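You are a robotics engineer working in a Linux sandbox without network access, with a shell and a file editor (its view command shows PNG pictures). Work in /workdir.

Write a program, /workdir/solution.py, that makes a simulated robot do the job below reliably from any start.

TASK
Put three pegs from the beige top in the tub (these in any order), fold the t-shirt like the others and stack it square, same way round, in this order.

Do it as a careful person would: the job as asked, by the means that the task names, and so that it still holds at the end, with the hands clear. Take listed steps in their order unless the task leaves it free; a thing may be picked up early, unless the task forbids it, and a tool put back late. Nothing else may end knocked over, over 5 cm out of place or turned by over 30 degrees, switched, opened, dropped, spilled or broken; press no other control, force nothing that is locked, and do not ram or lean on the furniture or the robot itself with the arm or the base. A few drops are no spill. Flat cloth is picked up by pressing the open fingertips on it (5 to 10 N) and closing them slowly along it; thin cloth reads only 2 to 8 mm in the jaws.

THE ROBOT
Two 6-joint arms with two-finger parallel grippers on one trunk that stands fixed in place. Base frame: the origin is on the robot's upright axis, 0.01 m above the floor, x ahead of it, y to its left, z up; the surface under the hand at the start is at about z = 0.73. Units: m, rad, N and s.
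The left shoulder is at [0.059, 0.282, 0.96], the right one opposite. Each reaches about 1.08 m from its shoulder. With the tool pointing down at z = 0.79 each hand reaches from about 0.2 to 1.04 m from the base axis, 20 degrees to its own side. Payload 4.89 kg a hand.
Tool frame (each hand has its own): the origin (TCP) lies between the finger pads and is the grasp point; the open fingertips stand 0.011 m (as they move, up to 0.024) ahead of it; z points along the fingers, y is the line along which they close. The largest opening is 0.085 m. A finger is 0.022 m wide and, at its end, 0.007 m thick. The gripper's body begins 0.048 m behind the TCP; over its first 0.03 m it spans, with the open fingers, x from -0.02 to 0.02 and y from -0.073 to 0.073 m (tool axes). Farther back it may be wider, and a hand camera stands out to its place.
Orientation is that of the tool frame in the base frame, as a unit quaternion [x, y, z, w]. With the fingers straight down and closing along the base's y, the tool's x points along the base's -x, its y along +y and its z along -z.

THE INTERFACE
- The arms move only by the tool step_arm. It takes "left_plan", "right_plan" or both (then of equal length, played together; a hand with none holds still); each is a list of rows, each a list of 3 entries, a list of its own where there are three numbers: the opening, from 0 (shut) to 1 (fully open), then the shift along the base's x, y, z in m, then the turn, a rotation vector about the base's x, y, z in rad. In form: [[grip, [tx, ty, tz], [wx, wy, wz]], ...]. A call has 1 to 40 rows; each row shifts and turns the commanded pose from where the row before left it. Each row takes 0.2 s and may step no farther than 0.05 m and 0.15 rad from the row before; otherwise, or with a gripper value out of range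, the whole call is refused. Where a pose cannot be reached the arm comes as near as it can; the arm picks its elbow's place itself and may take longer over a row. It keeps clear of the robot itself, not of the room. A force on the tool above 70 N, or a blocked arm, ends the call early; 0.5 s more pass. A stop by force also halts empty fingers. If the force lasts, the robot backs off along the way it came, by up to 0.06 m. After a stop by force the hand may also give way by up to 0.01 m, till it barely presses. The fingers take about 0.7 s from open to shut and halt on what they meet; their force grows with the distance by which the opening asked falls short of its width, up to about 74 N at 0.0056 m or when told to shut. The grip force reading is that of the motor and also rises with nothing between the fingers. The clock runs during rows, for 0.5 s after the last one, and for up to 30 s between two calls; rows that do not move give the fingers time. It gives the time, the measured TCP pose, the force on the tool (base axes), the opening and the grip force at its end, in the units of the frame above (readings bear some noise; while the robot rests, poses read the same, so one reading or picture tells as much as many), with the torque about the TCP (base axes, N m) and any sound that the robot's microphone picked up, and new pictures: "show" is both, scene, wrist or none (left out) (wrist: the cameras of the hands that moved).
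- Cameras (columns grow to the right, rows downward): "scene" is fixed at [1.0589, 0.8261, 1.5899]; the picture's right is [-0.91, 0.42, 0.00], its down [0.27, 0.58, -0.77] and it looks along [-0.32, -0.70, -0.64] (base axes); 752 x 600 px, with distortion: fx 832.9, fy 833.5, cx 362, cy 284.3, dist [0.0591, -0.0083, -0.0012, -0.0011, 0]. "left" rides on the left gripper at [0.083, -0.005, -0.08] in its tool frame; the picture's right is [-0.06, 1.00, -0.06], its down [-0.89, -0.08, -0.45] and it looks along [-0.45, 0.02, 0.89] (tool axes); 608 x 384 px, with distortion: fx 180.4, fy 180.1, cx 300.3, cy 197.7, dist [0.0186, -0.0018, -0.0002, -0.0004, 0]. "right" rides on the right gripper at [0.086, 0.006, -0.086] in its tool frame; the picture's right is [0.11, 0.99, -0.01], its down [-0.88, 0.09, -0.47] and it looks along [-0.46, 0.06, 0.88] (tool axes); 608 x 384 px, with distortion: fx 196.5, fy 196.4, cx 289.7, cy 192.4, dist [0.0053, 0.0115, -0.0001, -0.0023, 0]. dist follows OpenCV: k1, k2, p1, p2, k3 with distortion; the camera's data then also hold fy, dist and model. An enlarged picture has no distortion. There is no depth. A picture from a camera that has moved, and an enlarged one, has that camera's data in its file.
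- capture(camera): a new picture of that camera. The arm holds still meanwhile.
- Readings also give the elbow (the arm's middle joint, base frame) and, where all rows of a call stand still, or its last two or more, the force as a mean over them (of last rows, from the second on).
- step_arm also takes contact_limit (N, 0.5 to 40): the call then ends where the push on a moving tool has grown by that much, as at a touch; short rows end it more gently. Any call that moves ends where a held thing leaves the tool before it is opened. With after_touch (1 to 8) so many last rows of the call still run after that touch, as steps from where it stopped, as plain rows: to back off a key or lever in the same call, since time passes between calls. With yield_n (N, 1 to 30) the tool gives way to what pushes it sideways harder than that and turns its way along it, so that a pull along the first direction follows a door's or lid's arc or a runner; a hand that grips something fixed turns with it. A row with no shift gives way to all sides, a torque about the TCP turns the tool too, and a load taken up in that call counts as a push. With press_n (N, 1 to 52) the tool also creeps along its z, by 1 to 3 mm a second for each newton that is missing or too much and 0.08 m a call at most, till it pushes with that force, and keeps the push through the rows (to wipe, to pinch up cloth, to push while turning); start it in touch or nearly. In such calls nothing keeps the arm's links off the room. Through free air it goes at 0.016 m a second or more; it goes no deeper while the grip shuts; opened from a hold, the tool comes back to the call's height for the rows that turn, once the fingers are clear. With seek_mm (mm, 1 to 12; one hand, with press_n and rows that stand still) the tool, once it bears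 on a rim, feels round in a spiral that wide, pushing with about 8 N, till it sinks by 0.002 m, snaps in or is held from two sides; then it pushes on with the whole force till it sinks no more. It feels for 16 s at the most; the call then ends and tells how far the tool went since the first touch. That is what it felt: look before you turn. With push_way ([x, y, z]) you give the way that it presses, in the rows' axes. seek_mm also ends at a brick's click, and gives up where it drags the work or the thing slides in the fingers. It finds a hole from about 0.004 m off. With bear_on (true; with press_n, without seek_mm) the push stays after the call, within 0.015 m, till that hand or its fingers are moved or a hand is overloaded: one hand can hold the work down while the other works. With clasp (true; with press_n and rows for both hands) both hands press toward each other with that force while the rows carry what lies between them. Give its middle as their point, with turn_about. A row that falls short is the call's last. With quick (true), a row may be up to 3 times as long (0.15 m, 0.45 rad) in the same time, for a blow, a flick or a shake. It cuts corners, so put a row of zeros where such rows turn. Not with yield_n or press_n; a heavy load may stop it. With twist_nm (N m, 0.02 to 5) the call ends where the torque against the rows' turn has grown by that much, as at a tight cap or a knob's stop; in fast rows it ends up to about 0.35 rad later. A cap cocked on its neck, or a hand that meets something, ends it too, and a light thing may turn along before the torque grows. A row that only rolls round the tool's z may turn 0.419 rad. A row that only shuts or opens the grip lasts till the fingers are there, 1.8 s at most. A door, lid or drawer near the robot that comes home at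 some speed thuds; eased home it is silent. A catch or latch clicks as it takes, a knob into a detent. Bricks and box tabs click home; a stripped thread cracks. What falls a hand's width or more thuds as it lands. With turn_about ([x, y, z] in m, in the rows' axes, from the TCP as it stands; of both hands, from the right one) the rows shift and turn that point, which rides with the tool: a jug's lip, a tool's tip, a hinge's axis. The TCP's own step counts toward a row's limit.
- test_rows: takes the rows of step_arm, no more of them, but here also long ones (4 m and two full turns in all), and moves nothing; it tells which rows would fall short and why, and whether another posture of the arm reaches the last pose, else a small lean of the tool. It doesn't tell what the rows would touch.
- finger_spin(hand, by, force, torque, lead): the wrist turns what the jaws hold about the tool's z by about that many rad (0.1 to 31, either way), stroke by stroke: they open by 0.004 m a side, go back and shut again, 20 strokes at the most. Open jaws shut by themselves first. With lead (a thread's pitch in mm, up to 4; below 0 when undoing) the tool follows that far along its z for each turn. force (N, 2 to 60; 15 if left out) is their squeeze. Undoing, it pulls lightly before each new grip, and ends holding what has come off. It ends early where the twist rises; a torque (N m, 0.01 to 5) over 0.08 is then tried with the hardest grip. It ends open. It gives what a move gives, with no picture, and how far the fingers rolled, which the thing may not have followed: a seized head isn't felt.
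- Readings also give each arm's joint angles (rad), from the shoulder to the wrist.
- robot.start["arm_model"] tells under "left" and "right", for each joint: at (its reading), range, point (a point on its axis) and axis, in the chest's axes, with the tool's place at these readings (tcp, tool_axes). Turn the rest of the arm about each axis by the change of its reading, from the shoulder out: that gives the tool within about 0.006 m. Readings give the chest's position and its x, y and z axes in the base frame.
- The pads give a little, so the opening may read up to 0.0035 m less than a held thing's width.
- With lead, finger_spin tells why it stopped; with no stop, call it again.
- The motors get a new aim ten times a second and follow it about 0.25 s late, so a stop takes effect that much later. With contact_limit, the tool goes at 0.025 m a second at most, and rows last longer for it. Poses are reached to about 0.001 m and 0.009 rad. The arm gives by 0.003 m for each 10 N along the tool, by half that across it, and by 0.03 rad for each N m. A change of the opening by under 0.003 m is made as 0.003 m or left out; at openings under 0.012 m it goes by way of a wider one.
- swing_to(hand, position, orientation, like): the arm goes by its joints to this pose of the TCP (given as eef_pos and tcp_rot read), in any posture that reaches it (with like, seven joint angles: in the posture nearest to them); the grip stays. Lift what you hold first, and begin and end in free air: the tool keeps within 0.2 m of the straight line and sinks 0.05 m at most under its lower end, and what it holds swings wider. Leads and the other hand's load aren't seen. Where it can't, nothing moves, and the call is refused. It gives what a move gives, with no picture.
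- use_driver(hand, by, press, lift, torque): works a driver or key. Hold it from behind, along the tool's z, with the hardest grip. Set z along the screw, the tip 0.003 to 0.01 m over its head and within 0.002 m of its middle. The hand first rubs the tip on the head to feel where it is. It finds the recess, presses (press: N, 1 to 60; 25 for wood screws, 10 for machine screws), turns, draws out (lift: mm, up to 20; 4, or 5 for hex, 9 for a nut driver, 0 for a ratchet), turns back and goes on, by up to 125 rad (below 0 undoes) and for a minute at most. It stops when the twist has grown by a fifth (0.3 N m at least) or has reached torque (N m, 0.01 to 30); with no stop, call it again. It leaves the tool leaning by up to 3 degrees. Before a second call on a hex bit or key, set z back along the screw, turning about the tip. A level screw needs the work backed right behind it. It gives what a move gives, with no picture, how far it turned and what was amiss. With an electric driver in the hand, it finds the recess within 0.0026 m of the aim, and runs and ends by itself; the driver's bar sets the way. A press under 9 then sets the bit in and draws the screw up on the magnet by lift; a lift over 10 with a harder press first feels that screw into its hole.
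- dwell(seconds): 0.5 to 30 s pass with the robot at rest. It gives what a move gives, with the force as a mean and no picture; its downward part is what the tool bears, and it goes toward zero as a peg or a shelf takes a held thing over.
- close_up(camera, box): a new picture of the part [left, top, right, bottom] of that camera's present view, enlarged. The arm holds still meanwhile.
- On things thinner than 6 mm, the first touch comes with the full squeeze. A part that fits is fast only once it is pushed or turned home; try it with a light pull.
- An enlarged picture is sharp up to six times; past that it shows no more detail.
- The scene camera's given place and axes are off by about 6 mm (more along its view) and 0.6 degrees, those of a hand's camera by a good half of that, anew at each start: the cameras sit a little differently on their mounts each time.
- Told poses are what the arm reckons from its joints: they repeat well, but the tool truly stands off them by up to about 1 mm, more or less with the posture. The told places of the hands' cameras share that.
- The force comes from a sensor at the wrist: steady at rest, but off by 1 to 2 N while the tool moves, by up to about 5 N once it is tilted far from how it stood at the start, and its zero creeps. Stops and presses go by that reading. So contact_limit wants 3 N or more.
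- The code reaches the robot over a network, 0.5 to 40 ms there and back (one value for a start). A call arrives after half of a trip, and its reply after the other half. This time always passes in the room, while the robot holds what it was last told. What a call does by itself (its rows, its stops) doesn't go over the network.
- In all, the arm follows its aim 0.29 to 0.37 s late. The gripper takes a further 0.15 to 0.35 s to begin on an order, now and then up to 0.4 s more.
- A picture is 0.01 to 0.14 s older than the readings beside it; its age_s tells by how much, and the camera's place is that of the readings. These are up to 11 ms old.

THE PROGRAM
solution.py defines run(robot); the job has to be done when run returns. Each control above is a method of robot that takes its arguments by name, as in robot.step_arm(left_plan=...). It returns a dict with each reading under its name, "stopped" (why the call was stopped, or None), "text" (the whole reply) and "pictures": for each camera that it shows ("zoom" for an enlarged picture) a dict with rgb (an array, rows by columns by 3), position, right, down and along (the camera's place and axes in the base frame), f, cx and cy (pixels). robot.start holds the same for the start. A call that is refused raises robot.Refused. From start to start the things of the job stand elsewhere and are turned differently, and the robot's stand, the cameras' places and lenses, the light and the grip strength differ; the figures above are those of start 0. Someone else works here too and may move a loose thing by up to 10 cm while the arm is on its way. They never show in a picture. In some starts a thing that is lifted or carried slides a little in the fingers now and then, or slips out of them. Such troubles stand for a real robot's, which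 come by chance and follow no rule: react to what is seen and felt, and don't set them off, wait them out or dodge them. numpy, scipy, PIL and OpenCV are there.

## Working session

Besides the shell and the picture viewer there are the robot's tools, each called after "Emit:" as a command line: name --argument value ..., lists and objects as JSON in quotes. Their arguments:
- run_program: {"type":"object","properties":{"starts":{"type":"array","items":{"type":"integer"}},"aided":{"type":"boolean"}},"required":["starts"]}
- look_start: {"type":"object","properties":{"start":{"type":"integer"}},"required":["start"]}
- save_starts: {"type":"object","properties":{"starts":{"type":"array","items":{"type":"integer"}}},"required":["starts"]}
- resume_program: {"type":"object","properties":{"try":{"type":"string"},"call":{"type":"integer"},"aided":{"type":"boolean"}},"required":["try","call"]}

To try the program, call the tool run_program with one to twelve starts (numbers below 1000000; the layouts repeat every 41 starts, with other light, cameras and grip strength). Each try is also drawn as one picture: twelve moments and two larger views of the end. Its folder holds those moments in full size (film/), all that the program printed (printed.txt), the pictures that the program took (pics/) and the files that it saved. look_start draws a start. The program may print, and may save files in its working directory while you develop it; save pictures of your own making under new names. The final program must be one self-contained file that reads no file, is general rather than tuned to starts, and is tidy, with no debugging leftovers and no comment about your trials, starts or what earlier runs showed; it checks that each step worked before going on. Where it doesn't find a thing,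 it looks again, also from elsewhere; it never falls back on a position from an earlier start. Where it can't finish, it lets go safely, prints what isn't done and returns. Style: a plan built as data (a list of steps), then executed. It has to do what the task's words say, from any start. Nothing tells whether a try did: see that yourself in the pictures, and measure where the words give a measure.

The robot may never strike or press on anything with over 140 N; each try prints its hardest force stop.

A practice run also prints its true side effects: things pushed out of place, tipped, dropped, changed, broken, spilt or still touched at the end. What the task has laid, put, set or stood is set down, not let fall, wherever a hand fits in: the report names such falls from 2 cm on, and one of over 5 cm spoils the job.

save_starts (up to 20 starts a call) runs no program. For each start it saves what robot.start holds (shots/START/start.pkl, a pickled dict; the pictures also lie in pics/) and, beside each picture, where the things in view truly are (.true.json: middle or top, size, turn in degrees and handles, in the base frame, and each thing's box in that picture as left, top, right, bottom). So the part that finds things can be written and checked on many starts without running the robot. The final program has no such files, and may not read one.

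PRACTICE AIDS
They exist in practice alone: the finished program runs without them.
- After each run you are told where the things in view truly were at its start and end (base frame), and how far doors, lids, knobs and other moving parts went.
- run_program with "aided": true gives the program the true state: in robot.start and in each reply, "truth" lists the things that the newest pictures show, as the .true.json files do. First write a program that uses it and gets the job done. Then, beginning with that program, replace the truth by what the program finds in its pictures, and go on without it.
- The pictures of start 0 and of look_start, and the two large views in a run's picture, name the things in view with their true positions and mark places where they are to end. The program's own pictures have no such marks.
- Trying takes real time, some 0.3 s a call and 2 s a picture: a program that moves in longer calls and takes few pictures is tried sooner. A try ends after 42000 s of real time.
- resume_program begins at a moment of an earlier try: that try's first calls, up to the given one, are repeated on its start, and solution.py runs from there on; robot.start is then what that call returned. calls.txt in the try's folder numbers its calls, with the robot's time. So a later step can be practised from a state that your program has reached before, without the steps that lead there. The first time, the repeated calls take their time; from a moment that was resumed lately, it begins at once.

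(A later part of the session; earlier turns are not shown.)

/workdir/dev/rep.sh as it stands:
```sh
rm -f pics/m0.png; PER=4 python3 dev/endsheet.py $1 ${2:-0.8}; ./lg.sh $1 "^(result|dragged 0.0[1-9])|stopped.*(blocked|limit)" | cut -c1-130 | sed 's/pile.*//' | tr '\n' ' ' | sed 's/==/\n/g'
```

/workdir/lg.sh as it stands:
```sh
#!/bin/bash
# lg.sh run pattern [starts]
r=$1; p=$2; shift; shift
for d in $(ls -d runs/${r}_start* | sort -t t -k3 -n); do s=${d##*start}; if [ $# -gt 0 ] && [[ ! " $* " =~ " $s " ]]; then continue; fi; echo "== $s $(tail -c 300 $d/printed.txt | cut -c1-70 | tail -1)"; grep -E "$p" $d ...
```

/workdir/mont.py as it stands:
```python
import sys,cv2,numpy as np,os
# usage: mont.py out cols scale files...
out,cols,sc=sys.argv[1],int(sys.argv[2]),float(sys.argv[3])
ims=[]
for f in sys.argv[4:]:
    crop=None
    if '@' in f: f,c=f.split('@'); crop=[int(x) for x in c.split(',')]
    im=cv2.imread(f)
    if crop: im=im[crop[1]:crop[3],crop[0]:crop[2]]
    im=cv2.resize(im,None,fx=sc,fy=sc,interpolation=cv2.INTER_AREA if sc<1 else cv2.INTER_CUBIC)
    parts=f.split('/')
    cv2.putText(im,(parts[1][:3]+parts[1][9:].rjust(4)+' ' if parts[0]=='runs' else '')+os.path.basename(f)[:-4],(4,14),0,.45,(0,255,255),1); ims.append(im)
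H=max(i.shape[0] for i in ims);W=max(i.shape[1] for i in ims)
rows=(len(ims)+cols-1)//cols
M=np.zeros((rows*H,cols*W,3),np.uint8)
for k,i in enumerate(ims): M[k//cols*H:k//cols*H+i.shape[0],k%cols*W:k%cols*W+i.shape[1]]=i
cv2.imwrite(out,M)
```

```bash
        self.lie = fit_folded(self.lie.world(edge), self.lie.yaw).near_end()

    def sleeve_fold(self, side, points):
        """Where and how deeply to take a sleeve that is still out, where to lay it, and how high to go."""
        upper = points[points[:, 0] < 0.19]
        cuff = spans(points, [CUFF_GRIP])[0, 1]
        u, v = (CUFF_GRIP, cuff) if cuff > 0.115 else upper[upper[:, 1].argmax()]
        if v < 0.11:
            return None
        v = min(v, self.room(self.lie, side, u - 0.025, u + 0.025) - 0.033)
        line = self.pile.width / 2 + (0.008 if side > 0 else 0.004)
        slack = np.interp(v, (0.14, 0.19), (0.0, 0.012))
        bite = np.clip(v - HALF_BODY, 0.014, 0.026)
        return (u, v), bite, (u, 2 * line - v + bite + slack), max(v - bite - 0.078, 0.045)

    def hem_fold(self, _side, points):
        """The same for a corner of the hem that has not come along with its sleeve."""
        u = points[points[:, 1] > 0, 0].max() - 0.025
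        lower = points[(points[:, 0] > 0.27) & (points[:, 0] < u)]
        edge = lower[(lower @ [0.3, 1]).argmax()]
        if edge[1] < 0.103:
            return None
        return edge, 0.024, (u, self.pile.width - HALF_BODY + 0.02), 0.04

    def turn_in(self, side, edge, bite, goal, rise):
        """Scoops up the cloth at a point of its edge and lays it over toward the middle."""
        lie, gap = self.lie, bite + 0.01
        inward = -side * lie.v
        spot = lie.at(edge[0], side * (edge[1] - bite + gap / 2))
        end = make_pose(lie.at(goal[0], side * goal[1]), self.z + 0.03, lie.yaw, -0.8 * inward)
        hand, (grasp, _) = handiest(lambda hand: [self.pinch_pose(hand, spot, inward, dip=0.05), end])
        note("turn_in", hand, np.round(lie.local(lie.origin + grasp[4:]), 2), np.round(lie.local(lie.origin + leaned(hand, end)[4:]), 2))
        if not self.pinch({hand: grasp}, gap, inward):
            return
        held = self.arms.pose(hand)
        arc = [shifted(held + (end - held) * (1 - cos) / 2, 0.17 * rise * sin * inward, rise * sin)
               for cos, sin in heading(np.linspace(0, np.pi, 9)[1:]).T]
        self.arms.move(hand, *[leaned(hand, pose) for pose in arc], speed=0.14)
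        self.let_go([hand], 0.045 * inward, 0.012)

    def shoulder_pose(self, hand, grip, frame, u, height, lean=0.0):
        """A grip is how far down the shirt and how far aside the hand holds its shoulder."""
        deeper, v = grip
        pose = make_pose(frame.at(u + (deeper if lean >= 0 else -deeper), v), self.z + height,
                         frame.yaw - SIDE[hand] * np.pi / 2, lean * frame.u - 0.08 * SIDE[hand] * frame.v)
        return leaned(hand, leaned(hand, pose, frame.v, most=0.3 + abs(lean)), frame.u)

    def carry_shoulders(self, grips, frame, stations):
        """Takes both shoulders through stations (u, height, lean); tells whether they are still held."""
        self.arms.follow({hand: [self.shoulder_pose(hand, grip, frame, *station) for station in stations]
                          for hand, grip in grips.items()}, speed=0.12)
        return self.holds_cloth(*HANDS)

    def take_shoulders(self):
        """Takes the strip by the corners beside its collar and gives each hand's grip."""
        for _ in range(4):
            points = self.lie.world(self.outline(0.12))
            lie = self.lie = fit_folded(points, self.lie.yaw).near_end()
            margin = self.table.local(lie.origin)[0]
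            if margin < 0.008:
                self.slide(lie.at(0.24, 0), 0.03, (0.03 - margin) * lie.u)
                continue
            edge = lie.local(points)
            asides = spans(edge, [0.045])[0, ::-1] + [-0.014, 0.014]
            slants = np.clip(spans(edge[:, ::-1], asides)[:, 0] - 0.009, 0, 0.03)
            grips = dict(zip(HANDS, zip(slants, asides)))
            note("grips", grips)
            poses = {hand: self.shoulder_pose(hand, grips[hand], lie, 0.016, 0.006, 0.06) for hand in HANDS}
            if self.pinch(poses, 0.044, lie.u):
                if self.carry_shoulders(grips, lie, [(0.025, 0.02)]):
                    return grips
                self.let_go(HANDS, -0.02 * lie.u)
        raise Trouble("the shoulders were not caught")

    def fold_half(self):
        """Draws the strip nearer by its shoulders and lays them over on the hem."""
        grips = self.take_shoulders()
        taut = (grips["left"][1] - grips["right"][1]) / 2 + 0.002
        grips = {hand: (grips[hand][0], SIDE[hand] * taut) for hand in HANDS}
        hem = self.lie.moved(0.25 - self.table.local(self.lie.origin)[0])
        if not self.carry_shoulders(grips, hem, [(-0.315, 0.03), (-0.255, 0.11), (-0.19, 0.15)]):
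            raise Trouble("a shoulder slipped from the fingers")
        hem = self.find_hem(hem)
        self.carry_shoulders(grips, hem, [(-0.13, 0.15, -0.1), (-0.078, 0.12, -0.3),
                                          (-0.056, 0.07, -0.4), (-0.052, 0.035, -0.4)])
        self.let_go(HANDS, 0.05 * hem.u, 0.016, gap=0.025)
        self.lie = hem.moved(-0.16)
        self.packet = self.look_at_packet()
        if np.abs(np.subtract(self.packet[1:], self.pile[1:])).max() > 0.04:
            raise Trouble("the shirt has not folded to the size of the others")

    def find_hem(self, expected):
        """The middle of the strip's hem; each hand's camera sees the corner on its side."""
        corners = []
        for hand in HANDS:
            view = self.view(hand, expected.box(-0.08, 0.04, -0.1, 0.1), 0.008, zoom=False)
            blob = view.shirt()
            if blob is None:
                return expected
            points = expected.local(view.outline(blob)) * [1, SIDE[hand]]
            end = spans(points[:, ::-1], [0.04])[0, 1]
            corners.append((end, SIDE[hand] * spans(points, [end - 0.03])[0, 1]))
        note("hem", corners)
        u, v = np.clip(np.mean(corners, 0), -0.025, 0.025)
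        return expected.moved(u, v, v / 0.2)

    def look_at_packet(self):
        region = self.lie.box(-0.03, 0.21, -0.12, 0.12)
        view, blob = self.find("shirt", region, 0.016, hands=("right",), lowest=0.3)
        packet = fit_folded(view.outline(blob), self.lie.yaw)
        self.lie = packet.near_end()
        note("packet", packet[1:], self.table.local(self.lie.origin), self.lie.yaw - self.table.yaw)
        return packet

    # ------------------------------------------------------------ stacking

    def stacking_ways(self, overhang, skew, pitch, steep):
        """Poses to take the packet by its fold, lift it over the pile, lay it down and leave it.

        The hand is turned by skew against the packet.  It points below the level by pitch
        as it takes hold and by steep as it lets go.  The packet hangs from the fingers, so
        it is lowered beyond the pile's collar end and laid back over the pile in an arc.
        """
        def at(frame, u, height, nose_down, back=0.0):
            level = make_pose((0, 0), 0, frame.yaw + skew - np.pi / 2, np.pi / 2 * heading(frame.yaw + skew))
            turned = pose_of(np.zeros(3), Rotation.from_rotvec([*(nose_down * frame.v), 0]) * attitude(level))
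            place = frame.at(u, 0.015 * np.sin(skew)) - back * heading(frame.yaw + skew * np.cos(nose_down))
            return make_pose(place, self.z + height, nearest_turn(turned[3], level[3], 2 * np.pi), turned[4:])

        lie, pile, top = self.lie, self.pile.frame, PILE_HEIGHT
        bite = min(overhang - 0.003 - FINGER / 2 * abs(np.sin(skew)), 0.055)
        end = bite - self.packet.length / 2 + 0.003
        take = [at(lie, bite, 0.12, pitch, bite + 0.02),
                at(lie, bite, 0.014, pitch, bite + 0.02),
                at(lie, bite, 0.014, pitch)]
        lift = [at(lie, bite + 0.02, 0.075, pitch),
                at(lie, bite + 0.05, top + 0.19, pitch),
                at(pile, 0.115, top + 0.19, steep - 0.22)]
        lay = [at(pile, 0.115, top + 0.12, steep - 0.19),
               at(pile, 0.06, top + 0.102, steep - 0.15),
               at(pile, 0.01, top + 0.078, steep - 0.1),
               at(pile, end + 0.02, top + 0.046, steep),
               at(pile, end, top + 0.022, steep)]
        leave = [at(pile, end, top + 0.03, steep),
                 at(pile, end, top + 0.033, steep + 0.15, bite + 0.022),
                 at(pile, end, top + 0.1, steep + 0.15, bite + 0.022),
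                 at(pile, end, top + 0.15, max(steep + 0.1, 1.2), bite)]
        return take, lift, lay, leave

    def choose_ways(self, overhang):
        """The straightest and most level ways of stacking that the arm can follow."""
        choices = product(np.arange(-3, 3) * 0.15, (0.12, 0.27, 0.42), (0.44, 0.8, 1.1, 1.3, 1.5, 1.65, 1.8))
        for choice in sorted(choices, key=lambda choice: np.abs(choice) @ [1, 1.1, 0.7]):
            ways = self.stacking_ways(overhang, *choice)
            if self.arms.can_follow("right", [pose for way in ways for pose in way]):
                note("choice", choice, overhang)
                return ways
        raise Trouble("the arm cannot bring the shirt to the pile")

    def take_packet(self):
        """Slides the fold out over the table's edge and takes it by its faces; gives the ways on."""
        for _ in range(4):
            overhang = -self.table.local(self.lie.origin)[0]
            if overhang < 0.025:
                self.slide(self.lie.at(0.08, 0), 0.045, (overhang - OVERHANG) * self.lie.u)
            seen = self.look_at_packet()
            self.lie = seen.frame.moved(seen.length / 2 - max(seen.length, self.packet.length - 0.006))
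            overhang = -self.table.local(self.lie.origin)[0]
            if overhang < 0.025:
                continue
            take, *ways_on = self.choose_ways(overhang)
            self.arms.move("right", *take[:2], gap=OPEN)
            self.arms.move("right", take[2], speed=0.06)
            self.arms.set_jaws(["right"], 0)
            if self.holds_cloth("right"):
                return ways_on
            self.arms.set_jaws(["right"], OPEN)
            self.arms.move("right", take[1], take[0])
        raise Trouble("the folded shirt was not caught")

    def stack(self):
        self.find_pile(self.pile.frame.origin)
        lift, lay, leave = self.take_packet()
        self.arms.move("right", *lift, speed=0.14)
        if not self.holds_cloth("right"):
            raise Trouble("the folded shirt slipped from the fingers")
        self.arms.move("right", *lay, speed=0.08)
        self.arms.move("right", leave[0], speed=0.008, gap=0.05)
        self.arms.move("right", *leave[1:], speed=0.08)

    def check_stack(self):
        """Compares the edges of the laid shirt with those of the pile."""
        pile = self.pile
        view, blob = self.find("shirt", pile.corners(0.04), PILE_HEIGHT + 0.018, hands=("right",), lowest=0.3)
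        edge = pile.frame.local(view.outline(blob))
        beyond = np.array([-edge.min(0), edge.max(0)]) - [pile.length / 2, pile.width / 2]
        note("result", np.round(fit_folded(edge, 0)[1:], 3), np.round(1000 * beyond.T.ravel()), round(fit_folded(edge, 0).frame.yaw, 2), "pile", np.round(pile[1:], 3))
        if np.abs(beyond).max() > 0.025:
            raise Trouble("the shirt does not lie square on the pile")
        print(f"The shirt is stacked, its edges within {1000 * np.abs(beyond).max():.0f} mm of the pile's.")

    def stand_clear(self):
        """Sets down on the table whatever is still held and takes the hands away."""
        arms = self.arms
        held = {hand: arms.pose(hand) for hand in HANDS
                if arms.asked_gap[hand] + 0.001 < arms.gap(hand) < 0.02 and arms.squeeze(hand) > 1}
        if held and self.table:
            shift = max(0.0, *(0.2 - self.table.local(pose[:2])[0] for pose in held.values())) * self.table.u
            ways = {hand: [leaned(hand, shifted(pose, shift, drop)) for drop in (0, self.z + 0.008 - pose[2])]
                    for hand, pose in held.items()}
            arms.follow(ways, contact_limit=5)
            self.let_go(list(held), gap=0.025)
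        for hand in HANDS:
            arms.park(hand, self.z + 0.15)


PLAN = [
    ("look the table over", Job.survey),
    ("put the three pegs in the tub", Job.stow_pegs),
    ("open out the shirt's hem", Job.open_hem),
    ("open out its cuffs", Job.open_cuffs),
    ("turn the shirt face down", Job.turn_over),
    ("lay it clear for folding", Job.settle),
    ("spread its sleeves", Job.spread_sleeves),
    ("fold its sides in", Job.fold_sides),
    ("fold the collar over to the hem", Job.fold_half),
    ("stack the shirt on the pile", Job.stack),
    ("make sure that it lies square", Job.check_stack),
]


def run(robot):
    job = Job(robot)
    for index, (_, step) in enumerate(PLAN):
        try:
            step(job)
        except (Trouble, ValueError, robot.Refused) as trouble:
            print(f"Stopped: {trouble}. Not done: {'; '.join(name for name, _ in PLAN[index:])}.")
            break
    try:
        job.stand_clear()
    except (Trouble, robot.Refused) as trouble:
        print(f"The hands could not be taken clear: {trouble}.")
E
python3 - <<'E'
exec(open('/workdir/dev/ed.py').read())
between(G,'The shirt lies face up','A pose is','''The shirt lies face up, so it is first turned over by drawing it across the table's near
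edge.  Its sides are folded onto its back and its collar is folded over to the hem, which
brings the chest to the top.  That packet is slid to the table's edge, taken by its fold
and laid on the pile, collar on collar.

''')
sub(G,'''DOWN = ''','''EASY_STRETCH = STRETCH - 0.015
DOWN = ''')
sub(G,'''

def make_pose(''','''
    def near_end(self):
        return self.frame.moved(-self.length / 2)


def make_pose(''')
between(G,'def leaned(',None,'''def leaned(hand, pose, way=None, most=0.8, span=STRETCH):
    """The pose with the fingers leaning outward (or along way) as far as reach calls for."""
    outward = heading(bearing(pose[:3] - shoulder(hand)))
    step = 0.02 * (outward if way is None else way * np.sign(way @ outward))
    pose, limit = pose.copy(), max(most + 0.02, length(pose[4:]))
    for _ in range(120):
        spent = way is not None and length(pose[4:]) >= most and pose[4:] @ step >= 0
        if spent or pose_stretch(hand, pose) <= span:
            break
        lean = pose[4:] + step
        pose[4:] = lean * limit / max(length(lean), limit)
    return pose


def handiest(poses_for):
    """The hand that reaches the first of its poses and stretches and leans least, and those poses."""
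    def strain(hand):
        poses = poses_for(hand)
        return (not reaches(hand, poses[0]),
                sum(pose_stretch(hand, pose) + 0.3 * length(pose[4:]) for pose in poses))

    hand = min(HANDS, key=strain)
    return hand, poses_for(hand)
''')
sub(S,'def fit_shirt(view, blob, yaw, lower_only=False):\n    """Where the flat shirt\'s outline best agrees with the blob\'s; u runs collar to hem."""','def fit_shirt(view, blob, yaw):\n    """Where the flat shirt\'s outline best agrees with the blob\'s; the sleeves count for little."""')
sub(S,'0.15 if lower_only else 1.0','0.15')
sub(S,'''    def shirt(self):''','''    def peak(self, image):
        return self.xy[np.unravel_index(image.argmax(), image.shape)]

    def bare(self):
        bare = (np.abs(self.warm) < 0.12) & (np.abs(self.cool) < 0.12) & (self.light > -0.6)
        return self.morph(bare & self.on_table, cv2.MORPH_CLOSE, 0.003)

    def shirt(self):''')
sub(S,'view.xy[np.unravel_index(pale.argmax(), pale.shape)]','view.peak(pale)')
sub(S,'''    cloth = view.morph(view.red, cv2.MORPH_DILATE, 0.012) | view.morph(view.blue & view.on_table, cv2.MORPH_DILATE, 0.04)
''','''    cloth = view.morph(view.red, cv2.MORPH_DILATE, 0.012)
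    cloth |= view.morph(view.blue & view.on_table, cv2.MORPH_DILATE, 0.04)
''')
between(A,'    def press_and_shut(','    def travel(','''    def press_and_shut(self, hands, force, toward):
        """Presses the open fingertips down; the finger on one side stays put and the other comes to it."""
        rows = {}
        for hand in hands:
            rows[hand] = [self._row(hand)] * 5
            opening = self.asked_gap[hand]
            gaps, step = np.linspace(opening, 0, int(opening / 0.006) + 2, retstep=True)
            for gap in gaps[1:]:
                self.asked_gap[hand] = gap
                rows[hand].append(self._row(hand, (*(-step / 2 * toward), 0)))
            rows[hand] += [self._row(hand)] * 5
        self._play(rows, press_n=force, push_way=[0, 0, -1])

''')
sub(A,'''        return self._hop(hand, pose, clear_z, gap)''','''        self._hop(hand, pose, clear_z, gap)''')
sub(A,'''        return self.move(hand, *raised, pose, gap=gap)''','''        self.move(hand, *raised, pose, gap=gap)''')
sub(A,'''                count = 1 + int(max(max(length(way[:3]) / (speed * ROW_TIME),
                                        (abs(way[3]) + length(way[4:])) / ROW_TURN) for way in goal - track[-1]))
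''','''                shift = max(length(way[:3]) for way in goal - track[-1])
                turn = max(abs(way[3]) + length(way[4:]) for way in goal - track[-1])
                count = 1 + int(max(shift / (speed * ROW_TIME), turn / ROW_TURN))
''')
sub('/workdir/build.py',"if sys.argv[1]!='final':","if sys.argv[1]=='final': src=''.join(l for l in src.splitlines(True) if not l.lstrip().startswith('note('))\nelse:")
E
python3 build.py final; awk 'length>110{print FILENAME": "FNR": "length}' solution.py; python3 -m pyflakes solution.py; grep -n "note(\|K\[" solution.py; wc -l solution.py; python3 build.py "{}"
```

```text
1370 solution.py
python3.13: No module named pyflakes
```

Emit:
run_program --starts '[8,83,84,86,89,90,91,92,94,95,99,100]' --aided true

```text
start 8: the program ran to its end; ended at 448 s after 217 calls; force stops 0; side effects: none; picture: runs/034_start8/film.png
truly, at the start (base frame, m): peg middle [0.672, 0.221, 0.755], turned -74.0 degrees; shirt tub top [0.817, 0.378, 0.754], turned -71.0 degrees; peg middle [0.714, 0.409, 0.755], turned -82.0 degrees; peg middle [0.744, 0.278, 0.755], turned -116.0 degrees; striped t-shirt middle [0.88, 0.078, 0.753], its own corners (two of the hem, then the upper outer ends) [[0.667, 0.154, 0.751], [0.749, -0.103, 0.754], [1.03, -0.089, 0.752], [0.866, 0.228, 0.779]], the middle of its top edge [1.031, 0.133, 0.751], 100% lying open; tub middle [0.817, 0.378, 0.766], turned -71.0 degrees
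truly, at the end (base frame, m): peg middle [0.843, 0.384, 0.759], turned -71.0 degrees; shirt tub top [0.819, 0.378, 0.754], turned -71.0 degrees; peg middle [0.825, 0.376, 0.759], turned -72.0 degrees; peg middle [0.801, 0.371, 0.759], turned -71.0 degrees; striped t-shirt middle [0.883, -0.278, 0.803], its own corners (two of the hem, then the upper outer ends) [[0.899, -0.192, 0.801], [0.937, -0.227, 0.801], [0.931, -0.265, 0.798], [0.92, -0.297, 0.806]], the middle of its top edge [0.915, -0.198, 0.803], 26% lying open
The shirt is stacked, its edges within 7 mm of the pile's.

start 83: the program ran to its end; ended at 420 s after 203 calls; force stops 0; side effects: none; picture: runs/034_start83/film.png
truly, at the start (base frame, m): peg middle [0.682, 0.183, 0.748], turned -42.0 degrees; shirt tub top [0.828, 0.361, 0.747], turned -75.0 degrees; peg middle [0.771, 0.233, 0.748], turned -76.0 degrees; peg middle [0.699, 0.381, 0.748], turned -93.0 degrees; striped t-shirt middle [0.891, 0.082, 0.747], its own corners (two of the hem, then the upper outer ends) [[0.677, 0.133, 0.745], [0.783, -0.115, 0.747], [1.058, -0.053, 0.745], [0.909, 0.291, 0.745]], the middle of its top edge [1.016, 0.164, 0.745], 97% lying open; folded blue t-shirt middle [0.857, -0.198, 0.772]; folded green t-shirt middle [0.864, -0.202, 0.753]; tub middle [0.828, 0.361, 0.758], turned -75.0 degrees
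truly, at the end (base frame, m): peg middle [0.861, 0.369, 0.752], turned -74.0 degrees; shirt tub top [0.838, 0.364, 0.747], turned -75.0 degrees; peg middle [0.837, 0.361, 0.752], turned -72.0 degrees; peg middle [0.816, 0.358, 0.752], turned -74.0 degrees; striped t-shirt middle [0.852, -0.197, 0.797], its own corners (two of the hem, then the upper outer ends) [[0.923, -0.171, 0.806], [0.931, -0.188, 0.801], [0.907, -0.23, 0.791], [0.858, -0.244, 0.797]], the middle of its top edge [0.925, -0.173, 0.809], 25% lying open
The shirt is stacked, its edges within 5 mm of the pile's.

start 84: the program ran to its end; ended at 324 s after 175 calls; force stops 0; side effects: none; picture: runs/034_start84/film.png
truly, at the start (base frame, m): peg middle [0.736, 0.294, 0.745], turned -74.0 degrees; shirt tub top [0.849, 0.237, 0.744], turned -73.0 degrees; peg middle [0.755, 0.113, 0.745], turned -112.0 degrees; peg middle [0.692, 0.266, 0.745], turned -59.0 degrees; striped t-shirt middle [0.856, -0.065, 0.742], its own corners (two of the hem, then the upper outer ends) [[0.652, 0.033, 0.742], [0.703, -0.231, 0.745], [0.982, -0.253, 0.743], [0.902, 0.157, 0.743]], the middle of its top edge [1.014, -0.034, 0.742], 100% lying open; folded blue t-shirt middle [0.807, -0.353, 0.769]; folded green t-shirt middle [0.813, -0.359, 0.75]
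truly, at the end (base frame, m): peg middle [0.875, 0.243, 0.749], turned -73.0 degrees; shirt tub top [0.849, 0.237, 0.744], turned -73.0 degrees; peg middle [0.854, 0.236, 0.749], turned -73.0 degrees; peg middle [0.83, 0.23, 0.749], turned -73.0 degrees; striped t-shirt middle [0.801, -0.35, 0.794], its own corners (two of the hem, then the upper outer ends) [[0.861, -0.333, 0.797], [0.857, -0.377, 0.8], [0.852, -0.336, 0.798], [0.819, -0.394, 0.801]], the middle of its top edge [0.886, -0.351, 0.788], 28% lying open; folded blue t-shirt middle [0.806, -0.353, 0.768]
The shirt is stacked, its edges within 7 mm of the pile's.

start 86: the program ran to its end; ended at 376 s after 197 calls; force stops 0; side effects: none; picture: runs/034_start86/film.png
truly, at the start (base frame, m): peg middle [0.778, -0.106, 0.741], turned -124.0 degrees; shirt tub top [0.91, -0.012, 0.74], turned -104.0 degrees; peg middle [0.726, -0.025, 0.741], turned -90.0 degrees; peg middle [0.803, 0.015, 0.741], turned -74.0 degrees; striped t-shirt middle [0.829, -0.284, 0.741], its own corners (two of the hem, then the upper outer ends) [[0.661, -0.148, 0.738], [0.645, -0.417, 0.741], [0.941, -0.431, 0.737], [0.937, -0.096, 0.739]], the middle of its top edge [0.927, -0.251, 0.747], 90% lying open; folded blue t-shirt middle [0.683, -0.616, 0.765]; folded green t-shirt middle [0.691, -0.618, 0.745]
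truly, at the end (base frame, m): peg middle [0.938, -0.017, 0.745], turned -102.0 degrees; shirt tub top [0.912, -0.012, 0.74], turned -104.0 degrees; peg middle [0.917, -0.011, 0.745], turned -104.0 degrees; peg middle [0.893, -0.003, 0.745], turned -103.0 degrees; striped t-shirt middle [0.678, -0.614, 0.789], its own corners (two of the hem, then the upper outer ends) [[0.726, -0.575, 0.788], [0.766, -0.606, 0.786], [0.7, -0.591, 0.793], [0.714, -0.623, 0.794]], the middle of its top edge [0.744, -0.57, 0.783], 25% lying open; folded blue t-shirt middle [0.683, -0.616, 0.764]; folded green t-shirt middle [0.691, -0.618, 0.745]
The shirt is stacked, its edges within 10 mm of the pile's.

start 89: the program ran to its end; ended at 348 s after 183 calls; force stops 0; side effects: none; picture: runs/034_start89/film.png
truly, at the start (base frame, m): peg middle [0.665, -0.095, 0.738], turned -92.0 degrees; shirt tub top [0.874, -0.063, 0.738], turned -97.0 degrees; peg middle [0.731, -0.144, 0.738], turned -146.0 degrees; peg middle [0.774, -0.003, 0.738], turned -115.0 degrees; striped t-shirt middle [0.79, -0.341, 0.736], its own corners (two of the hem, then the upper outer ends) [[0.633, -0.178, 0.736], [0.588, -0.443, 0.738], [0.842, -0.562, 0.737], [0.911, -0.149, 0.737]], the middle of its top edge [0.949, -0.367, 0.735], 100% lying open; folded blue t-shirt middle [0.711, -0.661, 0.763]; folded green t-shirt middle [0.716, -0.667, 0.743]; tub middle [0.874, -0.063, 0.749], turned -97.0 degrees
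truly, at the end (base frame, m): peg middle [0.899, -0.064, 0.742], turned -97.0 degrees; shirt tub top [0.874, -0.063, 0.738], turned -97.0 degrees; peg middle [0.879, -0.062, 0.742], turned -97.0 degrees; peg middle [0.853, -0.059, 0.742], turned -97.0 degrees; striped t-shirt middle [0.707, -0.66, 0.788], its own corners (two of the hem, then the upper outer ends) [[0.8, -0.648, 0.786], [0.78, -0.69, 0.787], [0.729, -0.718, 0.781], [0.704, -0.694, 0.793]], the middle of its top edge [0.79, -0.667, 0.796], 25% lying open
The shirt is stacked, its edges within 8 mm of the pile's.

start 90: the program ran to its end; ended at 373 s after 183 calls; force stops 0; side effects: none; picture: runs/034_start90/film.png
truly, at the start (base frame, m): peg middle [0.672, 0.221, 0.755], turned -74.0 degrees; shirt tub top [0.817, 0.378, 0.754], turned -71.0 degrees; peg middle [0.714, 0.409, 0.755], turned -82.0 degrees; peg middle [0.744, 0.278, 0.755], turned -116.0 degrees; striped t-shirt middle [0.88, 0.078, 0.753], its own corners (two of the hem, then the upper outer ends) [[0.667, 0.154, 0.751], [0.749, -0.103, 0.754], [1.03, -0.089, 0.752], [0.866, 0.228, 0.779]], the middle of its top edge [1.031, 0.133, 0.751], 100% lying open; tub middle [0.817, 0.378, 0.766], turned -71.0 degrees
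truly, at the end (base frame, m): peg middle [0.845, 0.379, 0.759], turned -72.0 degrees; shirt tub top [0.818, 0.375, 0.754], turned -71.0 degrees; peg middle [0.824, 0.373, 0.759], turned -71.0 degrees; peg middle [0.8, 0.365, 0.759], turned -71.0 degrees; striped t-shirt middle [0.89, -0.27, 0.805], its own corners (two of the hem, then the upper outer ends) [[0.886, -0.182, 0.796], [0.922, -0.239, 0.79], [1.003, -0.251, 0.765], [0.915, -0.292, 0.808]], the middle of its top edge [0.914, -0.196, 0.819], 28% lying open
Stopped: the shirt does not lie square on the pile. Not done: make sure that it lies square.

start 91: the program ran to its end; ended at 411 s after 200 calls; force stops 0; side effects: none; picture: runs/034_start91/film.png
truly, at the start (base frame, m): peg middle [0.735, 0.289, 0.755], turned -66.0 degrees; shirt tub top [0.86, 0.262, 0.754], turned -94.0 degrees; peg middle [0.773, 0.134, 0.755], turned -79.0 degrees; peg middle [0.698, 0.13, 0.755], turned -56.0 degrees; striped t-shirt middle [0.873, -0.031, 0.753], its own corners (two of the hem, then the upper outer ends) [[0.662, 0.054, 0.752], [0.84, -0.087, 0.769], [1.0, -0.218, 0.751], [0.908, 0.189, 0.753]], the middle of its top edge [1.025, 0.0, 0.751], 97% lying open; tub middle [0.86, 0.262, 0.765], turned -94.0 degrees; folded blue t-shirt middle [0.855, -0.361, 0.779]
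truly, at the end (base frame, m): peg middle [0.886, 0.259, 0.759], turned -94.0 degrees; shirt tub top [0.86, 0.262, 0.754], turned -94.0 degrees; peg middle [0.867, 0.26, 0.759], turned -94.0 degrees; peg middle [0.841, 0.263, 0.759], turned -94.0 degrees; striped t-shirt middle [0.857, -0.364, 0.804], its own corners (two of the hem, then the upper outer ends) [[0.894, -0.295, 0.806], [0.918, -0.327, 0.804], [0.938, -0.37, 0.797], [0.891, -0.39, 0.813]], the middle of its top edge [0.904, -0.299, 0.814], 25% lying open
The shirt is stacked, its edges within 9 mm of the pile's.

start 92: the program ran to its end; ended at 329 s after 168 calls; force stops 0; side effects: none; picture: runs/034_start92/film.png
truly, at the start (base frame, m): peg middle [0.801, 0.039, 0.75], turned -108.0 degrees; shirt tub top [0.868, 0.174, 0.75], turned -89.0 degrees; peg middle [0.767, 0.197, 0.75], turned -81.0 degrees; peg middle [0.742, 0.03, 0.75], turned -131.0 degrees; striped t-shirt middle [0.865, -0.137, 0.748], its own corners (two of the hem, then the upper outer ends) [[0.668, -0.029, 0.748], [0.709, -0.295, 0.748], [0.966, -0.33, 0.752], [0.927, 0.082, 0.748]], the middle of its top edge [1.022, -0.118, 0.747], 100% lying open; folded blue t-shirt middle [0.769, -0.393, 0.775]; folded green t-shirt middle [0.774, -0.4, 0.755]; tub middle [0.868, 0.174, 0.762], turned -89.0 degrees
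truly, at the end (base frame, m): peg middle [0.896, 0.174, 0.754], turned -90.0 degrees; shirt tub top [0.876, 0.174, 0.75], turned -88.0 degrees; peg middle [0.875, 0.175, 0.754], turned -90.0 degrees; peg middle [0.855, 0.175, 0.754], turned -90.0 degrees; striped t-shirt middle [0.762, -0.392, 0.8], its own corners (two of the hem, then the upper outer ends) [[0.853, -0.37, 0.795], [0.837, -0.413, 0.801], [0.795, -0.39, 0.798], [0.768, -0.442, 0.798]], the middle of its top edge [0.841, -0.413, 0.806], 27% lying open; folded blue t-shirt middle [0.768, -0.393, 0.774]; folded green t-shirt middle [0.774, -0.4, 0.755]
The shirt is stacked, its edges within 7 mm of the pile's.

start 94: the program ran to its end; ended at 390 s after 195 calls; force stops 0; side effects: none; picture: runs/034_start94/film.png
truly, at the start (base frame, m): peg middle [0.766, 0.044, 0.743], turned -117.0 degrees; shirt tub top [0.885, 0.098, 0.742], turned -99.0 degrees; peg middle [0.7, 0.091, 0.743], turned -59.0 degrees; peg middle [0.784, 0.133, 0.743], turned -72.0 degrees; striped t-shirt middle [0.836, -0.2, 0.74], its own corners (two of the hem, then the upper outer ends) [[0.653, -0.065, 0.74], [0.654, -0.334, 0.743], [0.924, -0.409, 0.741], [0.923, 0.01, 0.741]], the middle of its top edge [0.997, -0.2, 0.74], 100% lying open; tub middle [0.885, 0.098, 0.753], turned -99.0 degrees; folded blue t-shirt middle [0.813, -0.547, 0.767]
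truly, at the end (base frame, m): peg middle [0.91, 0.094, 0.747], turned -100.0 degrees; shirt tub top [0.885, 0.098, 0.742], turned -99.0 degrees; peg middle [0.892, 0.095, 0.747], turned -100.0 degrees; peg middle [0.865, 0.101, 0.747], turned -99.0 degrees; striped t-shirt middle [0.819, -0.544, 0.792], its own corners (two of the hem, then the upper outer ends) [[0.886, -0.508, 0.79], [0.883, -0.546, 0.786], [0.863, -0.579, 0.786], [0.84, -0.571, 0.802]], the middle of its top edge [0.896, -0.525, 0.793], 25% lying open
The shirt is stacked, its edges within 17 mm of the pile's.

start 95: the program ran to its end; ended at 238 s after 155 calls; force stops 0; side effects: none; picture: runs/034_start95/film.png
truly, at the start (base frame, m): peg middle [0.743, 0.136, 0.742], turned -85.0 degrees; shirt tub top [0.875, 0.042, 0.741], turned -90.0 degrees; peg middle [0.761, -0.017, 0.742], turned -129.0 degrees; peg middle [0.786, 0.084, 0.742], turned -75.0 degrees; striped t-shirt middle [0.818, -0.247, 0.741], its own corners (two of the hem, then the upper outer ends) [[0.645, -0.099, 0.739], [0.632, -0.368, 0.741], [0.899, -0.454, 0.74], [0.893, -0.163, 0.758]], the middle of its top edge [0.978, -0.248, 0.739], 98% lying open; folded blue t-shirt middle [0.707, -0.494, 0.767]; folded green t-shirt middle [0.713, -0.501, 0.747]; tub middle [0.875, 0.042, 0.752], turned -90.0 degrees
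truly, at the end (base frame, m): peg middle [0.896, 0.04, 0.746], turned -90.0 degrees; shirt tub top [0.875, 0.042, 0.741], turned -90.0 degrees; peg middle [0.786, 0.084, 0.742], turned -75.0 degrees; striped t-shirt middle [0.818, -0.247, 0.741], its own corners (two of the hem, then the upper outer ends) [[0.645, -0.099, 0.739], [0.632, -0.368, 0.741], [0.899, -0.454, 0.74], [0.893, -0.163, 0.758]], the middle of its top edge [0.978, -0.248, 0.739], 98% lying open; peg middle [0.743, 0.136, 0.742], turned -85.0 degrees; folded blue t-shirt middle [0.707, -0.494, 0.767]; folded green t-shirt middle [0.713, -0.501, 0.747]
Stopped: not all three pegs are in the tub. Not done: put the three pegs in the tub; open out the shirt's hem; open out its cuffs; turn the shirt face down; lay it clear for folding; spread its sleeves; fold its sides in; fold the collar over to the hem; stack the shirt on the pile; make sure that it lies square.

start 99: the program ran to its end; ended at 20 s after 16 calls; force stops 0; side effects: none; picture: runs/034_start99/film.png
truly, at the start (base frame, m): peg middle [0.692, 0.046, 0.749], turned -64.0 degrees; shirt tub top [0.888, 0.16, 0.748], turned -97.0 degrees; peg middle [0.762, 0.155, 0.749], turned -92.0 degrees; peg middle [0.796, 0.067, 0.749], turned -92.0 degrees; striped t-shirt middle [0.875, -0.132, 0.747], its own corners (two of the hem, then the upper outer ends) [[0.682, -0.02, 0.746], [0.71, -0.287, 0.748], [0.926, -0.225, 0.769], [0.944, 0.081, 0.747]], the middle of its top edge [1.035, -0.121, 0.745], 100% lying open; tub middle [0.888, 0.16, 0.76], turned -97.0 degrees
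truly, at the end (base frame, m): peg middle [0.692, 0.046, 0.749], turned -64.0 degrees; shirt tub top [0.888, 0.16, 0.748], turned -97.0 degrees; peg middle [0.762, 0.155, 0.749], turned -92.0 degrees; peg middle [0.796, 0.067, 0.749], turned -92.0 degrees; striped t-shirt middle [0.875, -0.132, 0.747], its own corners (two of the hem, then the upper outer ends) [[0.682, -0.02, 0.746], [0.71, -0.287, 0.748], [0.926, -0.225, 0.769], [0.944, 0.081, 0.747]], the middle of its top edge [1.035, -0.121, 0.745], 100% lying open
Stopped: the shirt cannot be seen. Not done: look the table over; put the three pegs in the tub; open out the shirt's hem; open out its cuffs; turn the shirt face down; lay it clear for folding; spread its sleeves; fold its sides in; fold the collar over to the hem; stack the shirt on the pile; make sure that it lies square.

start 100: the program ran to its end; ended at 358 s after 176 calls; force stops 0; side effects: none; picture: runs/034_start100/film.png
truly, at the start (base frame, m): peg middle [0.774, -0.021, 0.745], turned -108.0 degrees; shirt tub top [0.886, 0.055, 0.745], turned -101.0 degrees; peg middle [0.786, 0.127, 0.745], turned -103.0 degrees; peg middle [0.72, -0.012, 0.745], turned -88.0 degrees; striped t-shirt middle [0.826, -0.226, 0.744], its own corners (two of the hem, then the upper outer ends) [[0.651, -0.094, 0.742], [0.646, -0.362, 0.743], [0.818, -0.316, 0.759], [0.923, -0.025, 0.743]], the middle of its top edge [0.988, -0.237, 0.743], 95% lying open
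truly, at the end (base frame, m): peg middle [0.911, 0.051, 0.749], turned -102.0 degrees; shirt tub top [0.886, 0.055, 0.745], turned -101.0 degrees; peg middle [0.892, 0.052, 0.749], turned -101.0 degrees; peg middle [0.867, 0.059, 0.749], turned -101.0 degrees; striped t-shirt middle [0.843, -0.574, 0.793], its own corners (two of the hem, then the upper outer ends) [[0.878, -0.633, 0.797], [0.856, -0.661, 0.792], [0.867, -0.628, 0.795], [0.791, -0.59, 0.798]], the middle of its top edge [0.87, -0.652, 0.794], 26% lying open
The shirt is stacked, its edges within 7 mm of the pile's.
```

```bash
cd /workdir && bash dev/rep.sh 034 0.75 | sed 's/The shirt is stacked.*result//'; echo; grep "SHORT" runs/034*/log.txt | cut -c6-70
```

```text
 8  [0.166 0.146] [-7.  5.  1. -5.] -0.01  
 83  [0.182 0.149] [ 3.  5.  4. -1.] -0.04  
 84  [0.184 0.152] [7. 7. 4. 6.] -0.01  
 86  [0.165 0.149] [-10.  10.  -5.   9.] 0.05  
 89  [0.164 0.137] [-8.  4. -7. -0.] 0.04  
 90 Stopped: the shirt does not lie square on the  result [0.195 0.146] [ 6.  9. 37. -3.] -0.29  
 91  [0.171 0.148] [-1.  7.  9. -2.] -0.1  
 92  [0.165 0.148] [-1. -1.  7.  2.] -0.0  
 94  [0.16 0.15] [-17.   8.  -2.   8.] 0.03  
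 95 l three pegs are in the tub. Not done: put the three pegs in the tub;  
 99 e seen. Not done: look the table over; put the three pegs in the tub;  
 100  [0.173 0.148] [1. 7. 4. 5.] 0.03  
```

View /workdir/pics/m0.png

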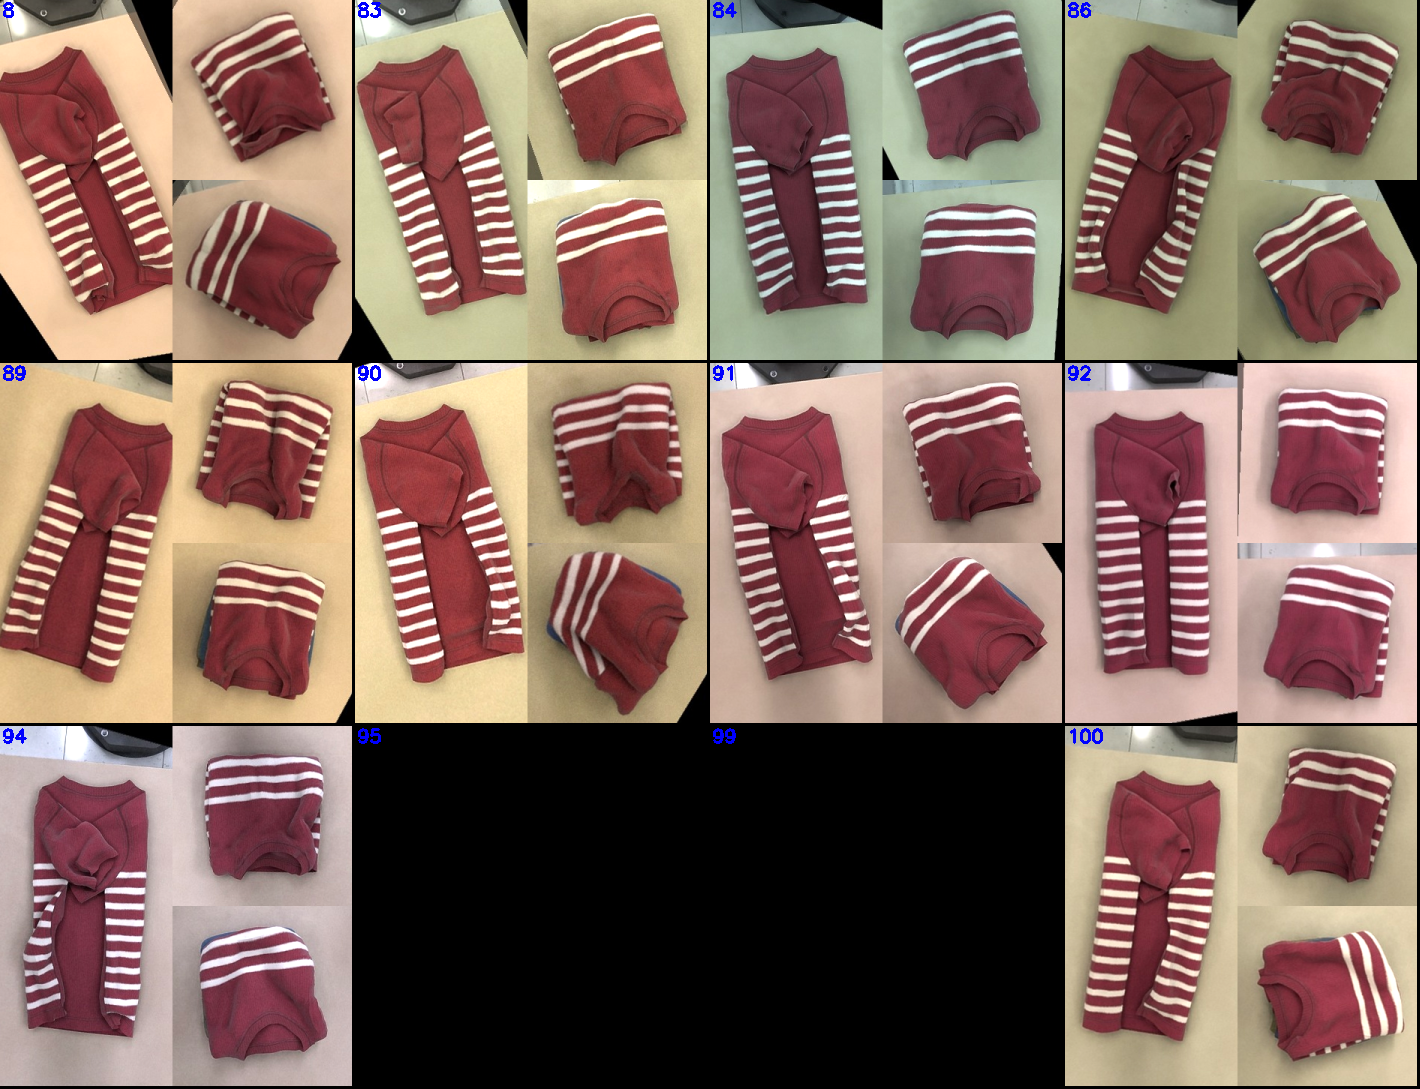

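```bash
cd /workdir && sed -n 24,62p runs/034_start95/log.txt | cut -c1-130 | sed 's/ w=[0-9]*//'; rm -f pics/m0.png; python3 mont.py pics/m0.png 6 0.33 runs/034_start99/v*.jpg; python3 mont.py pics/m1.png 6 0.75 $(ls runs/034_start95/v*stow*.jpg | head -12)
```

```text
[34] survey/find_edge/look t=51.9 | r [0.7881, -0.5615, 1.2464] F[0.5, 0.1, -0.3] g0.0 76.7 
   view v035_survey right [ 0.777 -0.469  1.31 ]
fence [ 0.25  -0.568]
[36] survey/find_pile/find/look t=53.4 | r [0.7715, -0.6411, 1.1163] F[-0.5, 0.0, -1.1] g0.0 77.2 
   view v037_survey right [ 0.767 -0.575  1.208]
[38] survey/find_tub/find/look t=57.4 | r [0.8391, -0.0288, 0.9723] F[-0.9, -0.3, -0.4] g0.0 76.7 
   view v039_survey right [0.834 0.033 1.067]
[40] stow_pegs/find_tub/find/look t=58.8 | r [0.9115, -0.0232, 1.0149] F[-1.3, -0.1, -0.2] g0.0 77.2 
   view v041_stow_pegs right [0.877 0.038 1.104]
springs 0 laid 0
[42] stow_pegs/loose_peg/look t=60.5 | r [0.7293, -0.0885, 1.0562] F[-1.1, 0.1, -0.3] g0.0 76.9 
   view v043_stow_pegs right [ 0.723 -0.027  1.152]
[44] stow_pegs/take_peg t=65.1 | r [0.5004, -0.4, 1.0834] F[0.4, 0.7, -0.1] g0.0 77.1 
[45] stow_pegs/take_peg t=68.2 | l [0.7619, 0.1035, 0.8505] F[-0.1, 0.2, 0.3] g0.0259 0.2 
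   view v046_stow_pegs left [0.695 0.139 0.929]
[47] stow_pegs/take_peg t=69.3 | l [0.7612, 0.1152, 0.8505] F[0.2, -0.1, -0.1] g0.0259 0.0 
   view v048_stow_pegs left [0.698 0.158 0.928]
[49] stow_pegs/take_peg/shut_on_peg t=70.6 | l [0.7589, 0.118, 0.8014] F[0.2, -0.3, 0.7] g0.0259 0.1 
[50] stow_pegs/take_peg/shut_on_peg t=73.0 | l [0.7594, 0.1177, 0.7711] F[-0.2, -0.1, 1.1] g0.0259 0.0 stopped in row 8 (left
[51] stow_pegs/take_peg t=74.0 | l [0.7587, 0.1178, 0.8051] F[0.1, -0.1, -0.6] g0.0259 0.1 
[52] stow_pegs/find_tub/find/look t=78.6 | l [0.8963, 0.1045, 0.9826] F[0.2, -0.1, 0.1] g0.0259 0.0 
   view v053_stow_pegs left [0.878 0.039 1.068]
springs 0 laid 0
[54] stow_pegs/loose_peg/look t=80.3 | l [0.7113, 0.0421, 1.0284] F[0.7, -0.5, 0.4] g0.0259 0.1 
   view v055_stow_pegs left [ 0.722 -0.022  1.116]
[56] stow_pegs/take_peg t=87.0 | l [0.7586, -0.0168, 0.8509] F[-0.1, -0.2, 0.4] g0.0259 0.4 
   view v057_stow_pegs left [0.803 0.045 0.929]
[58] stow_pegs/take_peg/shut_on_peg t=88.3 | l [0.7625, -0.0157, 0.8015] F[0.0, -0.2, 0.6] g0.0259 0.6 
[59] stow_pegs/take_peg/shut_on_peg t=90.5 | l [0.7622, -0.016, 0.7635] F[0.4, -0.1, 0.7] g0.0259 0.0 
[60] stow_pegs/take_peg/shut_on_peg t=92.0 | l [0.7621, -0.016, 0.7636] F[0.1, -0.4, 0.9] g0.0124 50.2 
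[61] stow_pegs/take_peg t=93.1 | l [0.7629, -0.0154, 0.8053] F[0.4, 0.0, -0.2] g0.0124 49.8 
[62] stow_pegs/lay_peg t=95.0 | l [0.8967, 0.0444, 0.807] F[-0.5, -0.7, -0.4] g0.0124 49.3 
   view v063_stow_pegs left [0.892 0.129 0.875]
yellow 0.0040 0.0
[64] stow_pegs/lay_peg t=97.5 | l [0.8966, 0.0447, 0.7713] F[-0.1, -0.8, 1.6] g0.0124 50.0 stopped in row 8 (left hand): the 
[65] stow_pegs/lay_peg t=98.8 | l [0.8967, 0.0448, 0.7712] F[-0.1, -0.5, 1.1] g0.0193 0.1 
[66] stow_pegs/lay_peg t=99.9 | l [0.8963, 0.0448, 0.8064] F[0.4, -0.7, 0.1] g0.0193 0.6 
[67] stow_pegs/find_tub/find/look t=105.6 | l [0.8931, 0.1078, 0.9828] F[-0.1, -0.3, 0.5] g0.0193 0.3 
   view v068_stow_pegs left [0.875 0.043 1.068]
```

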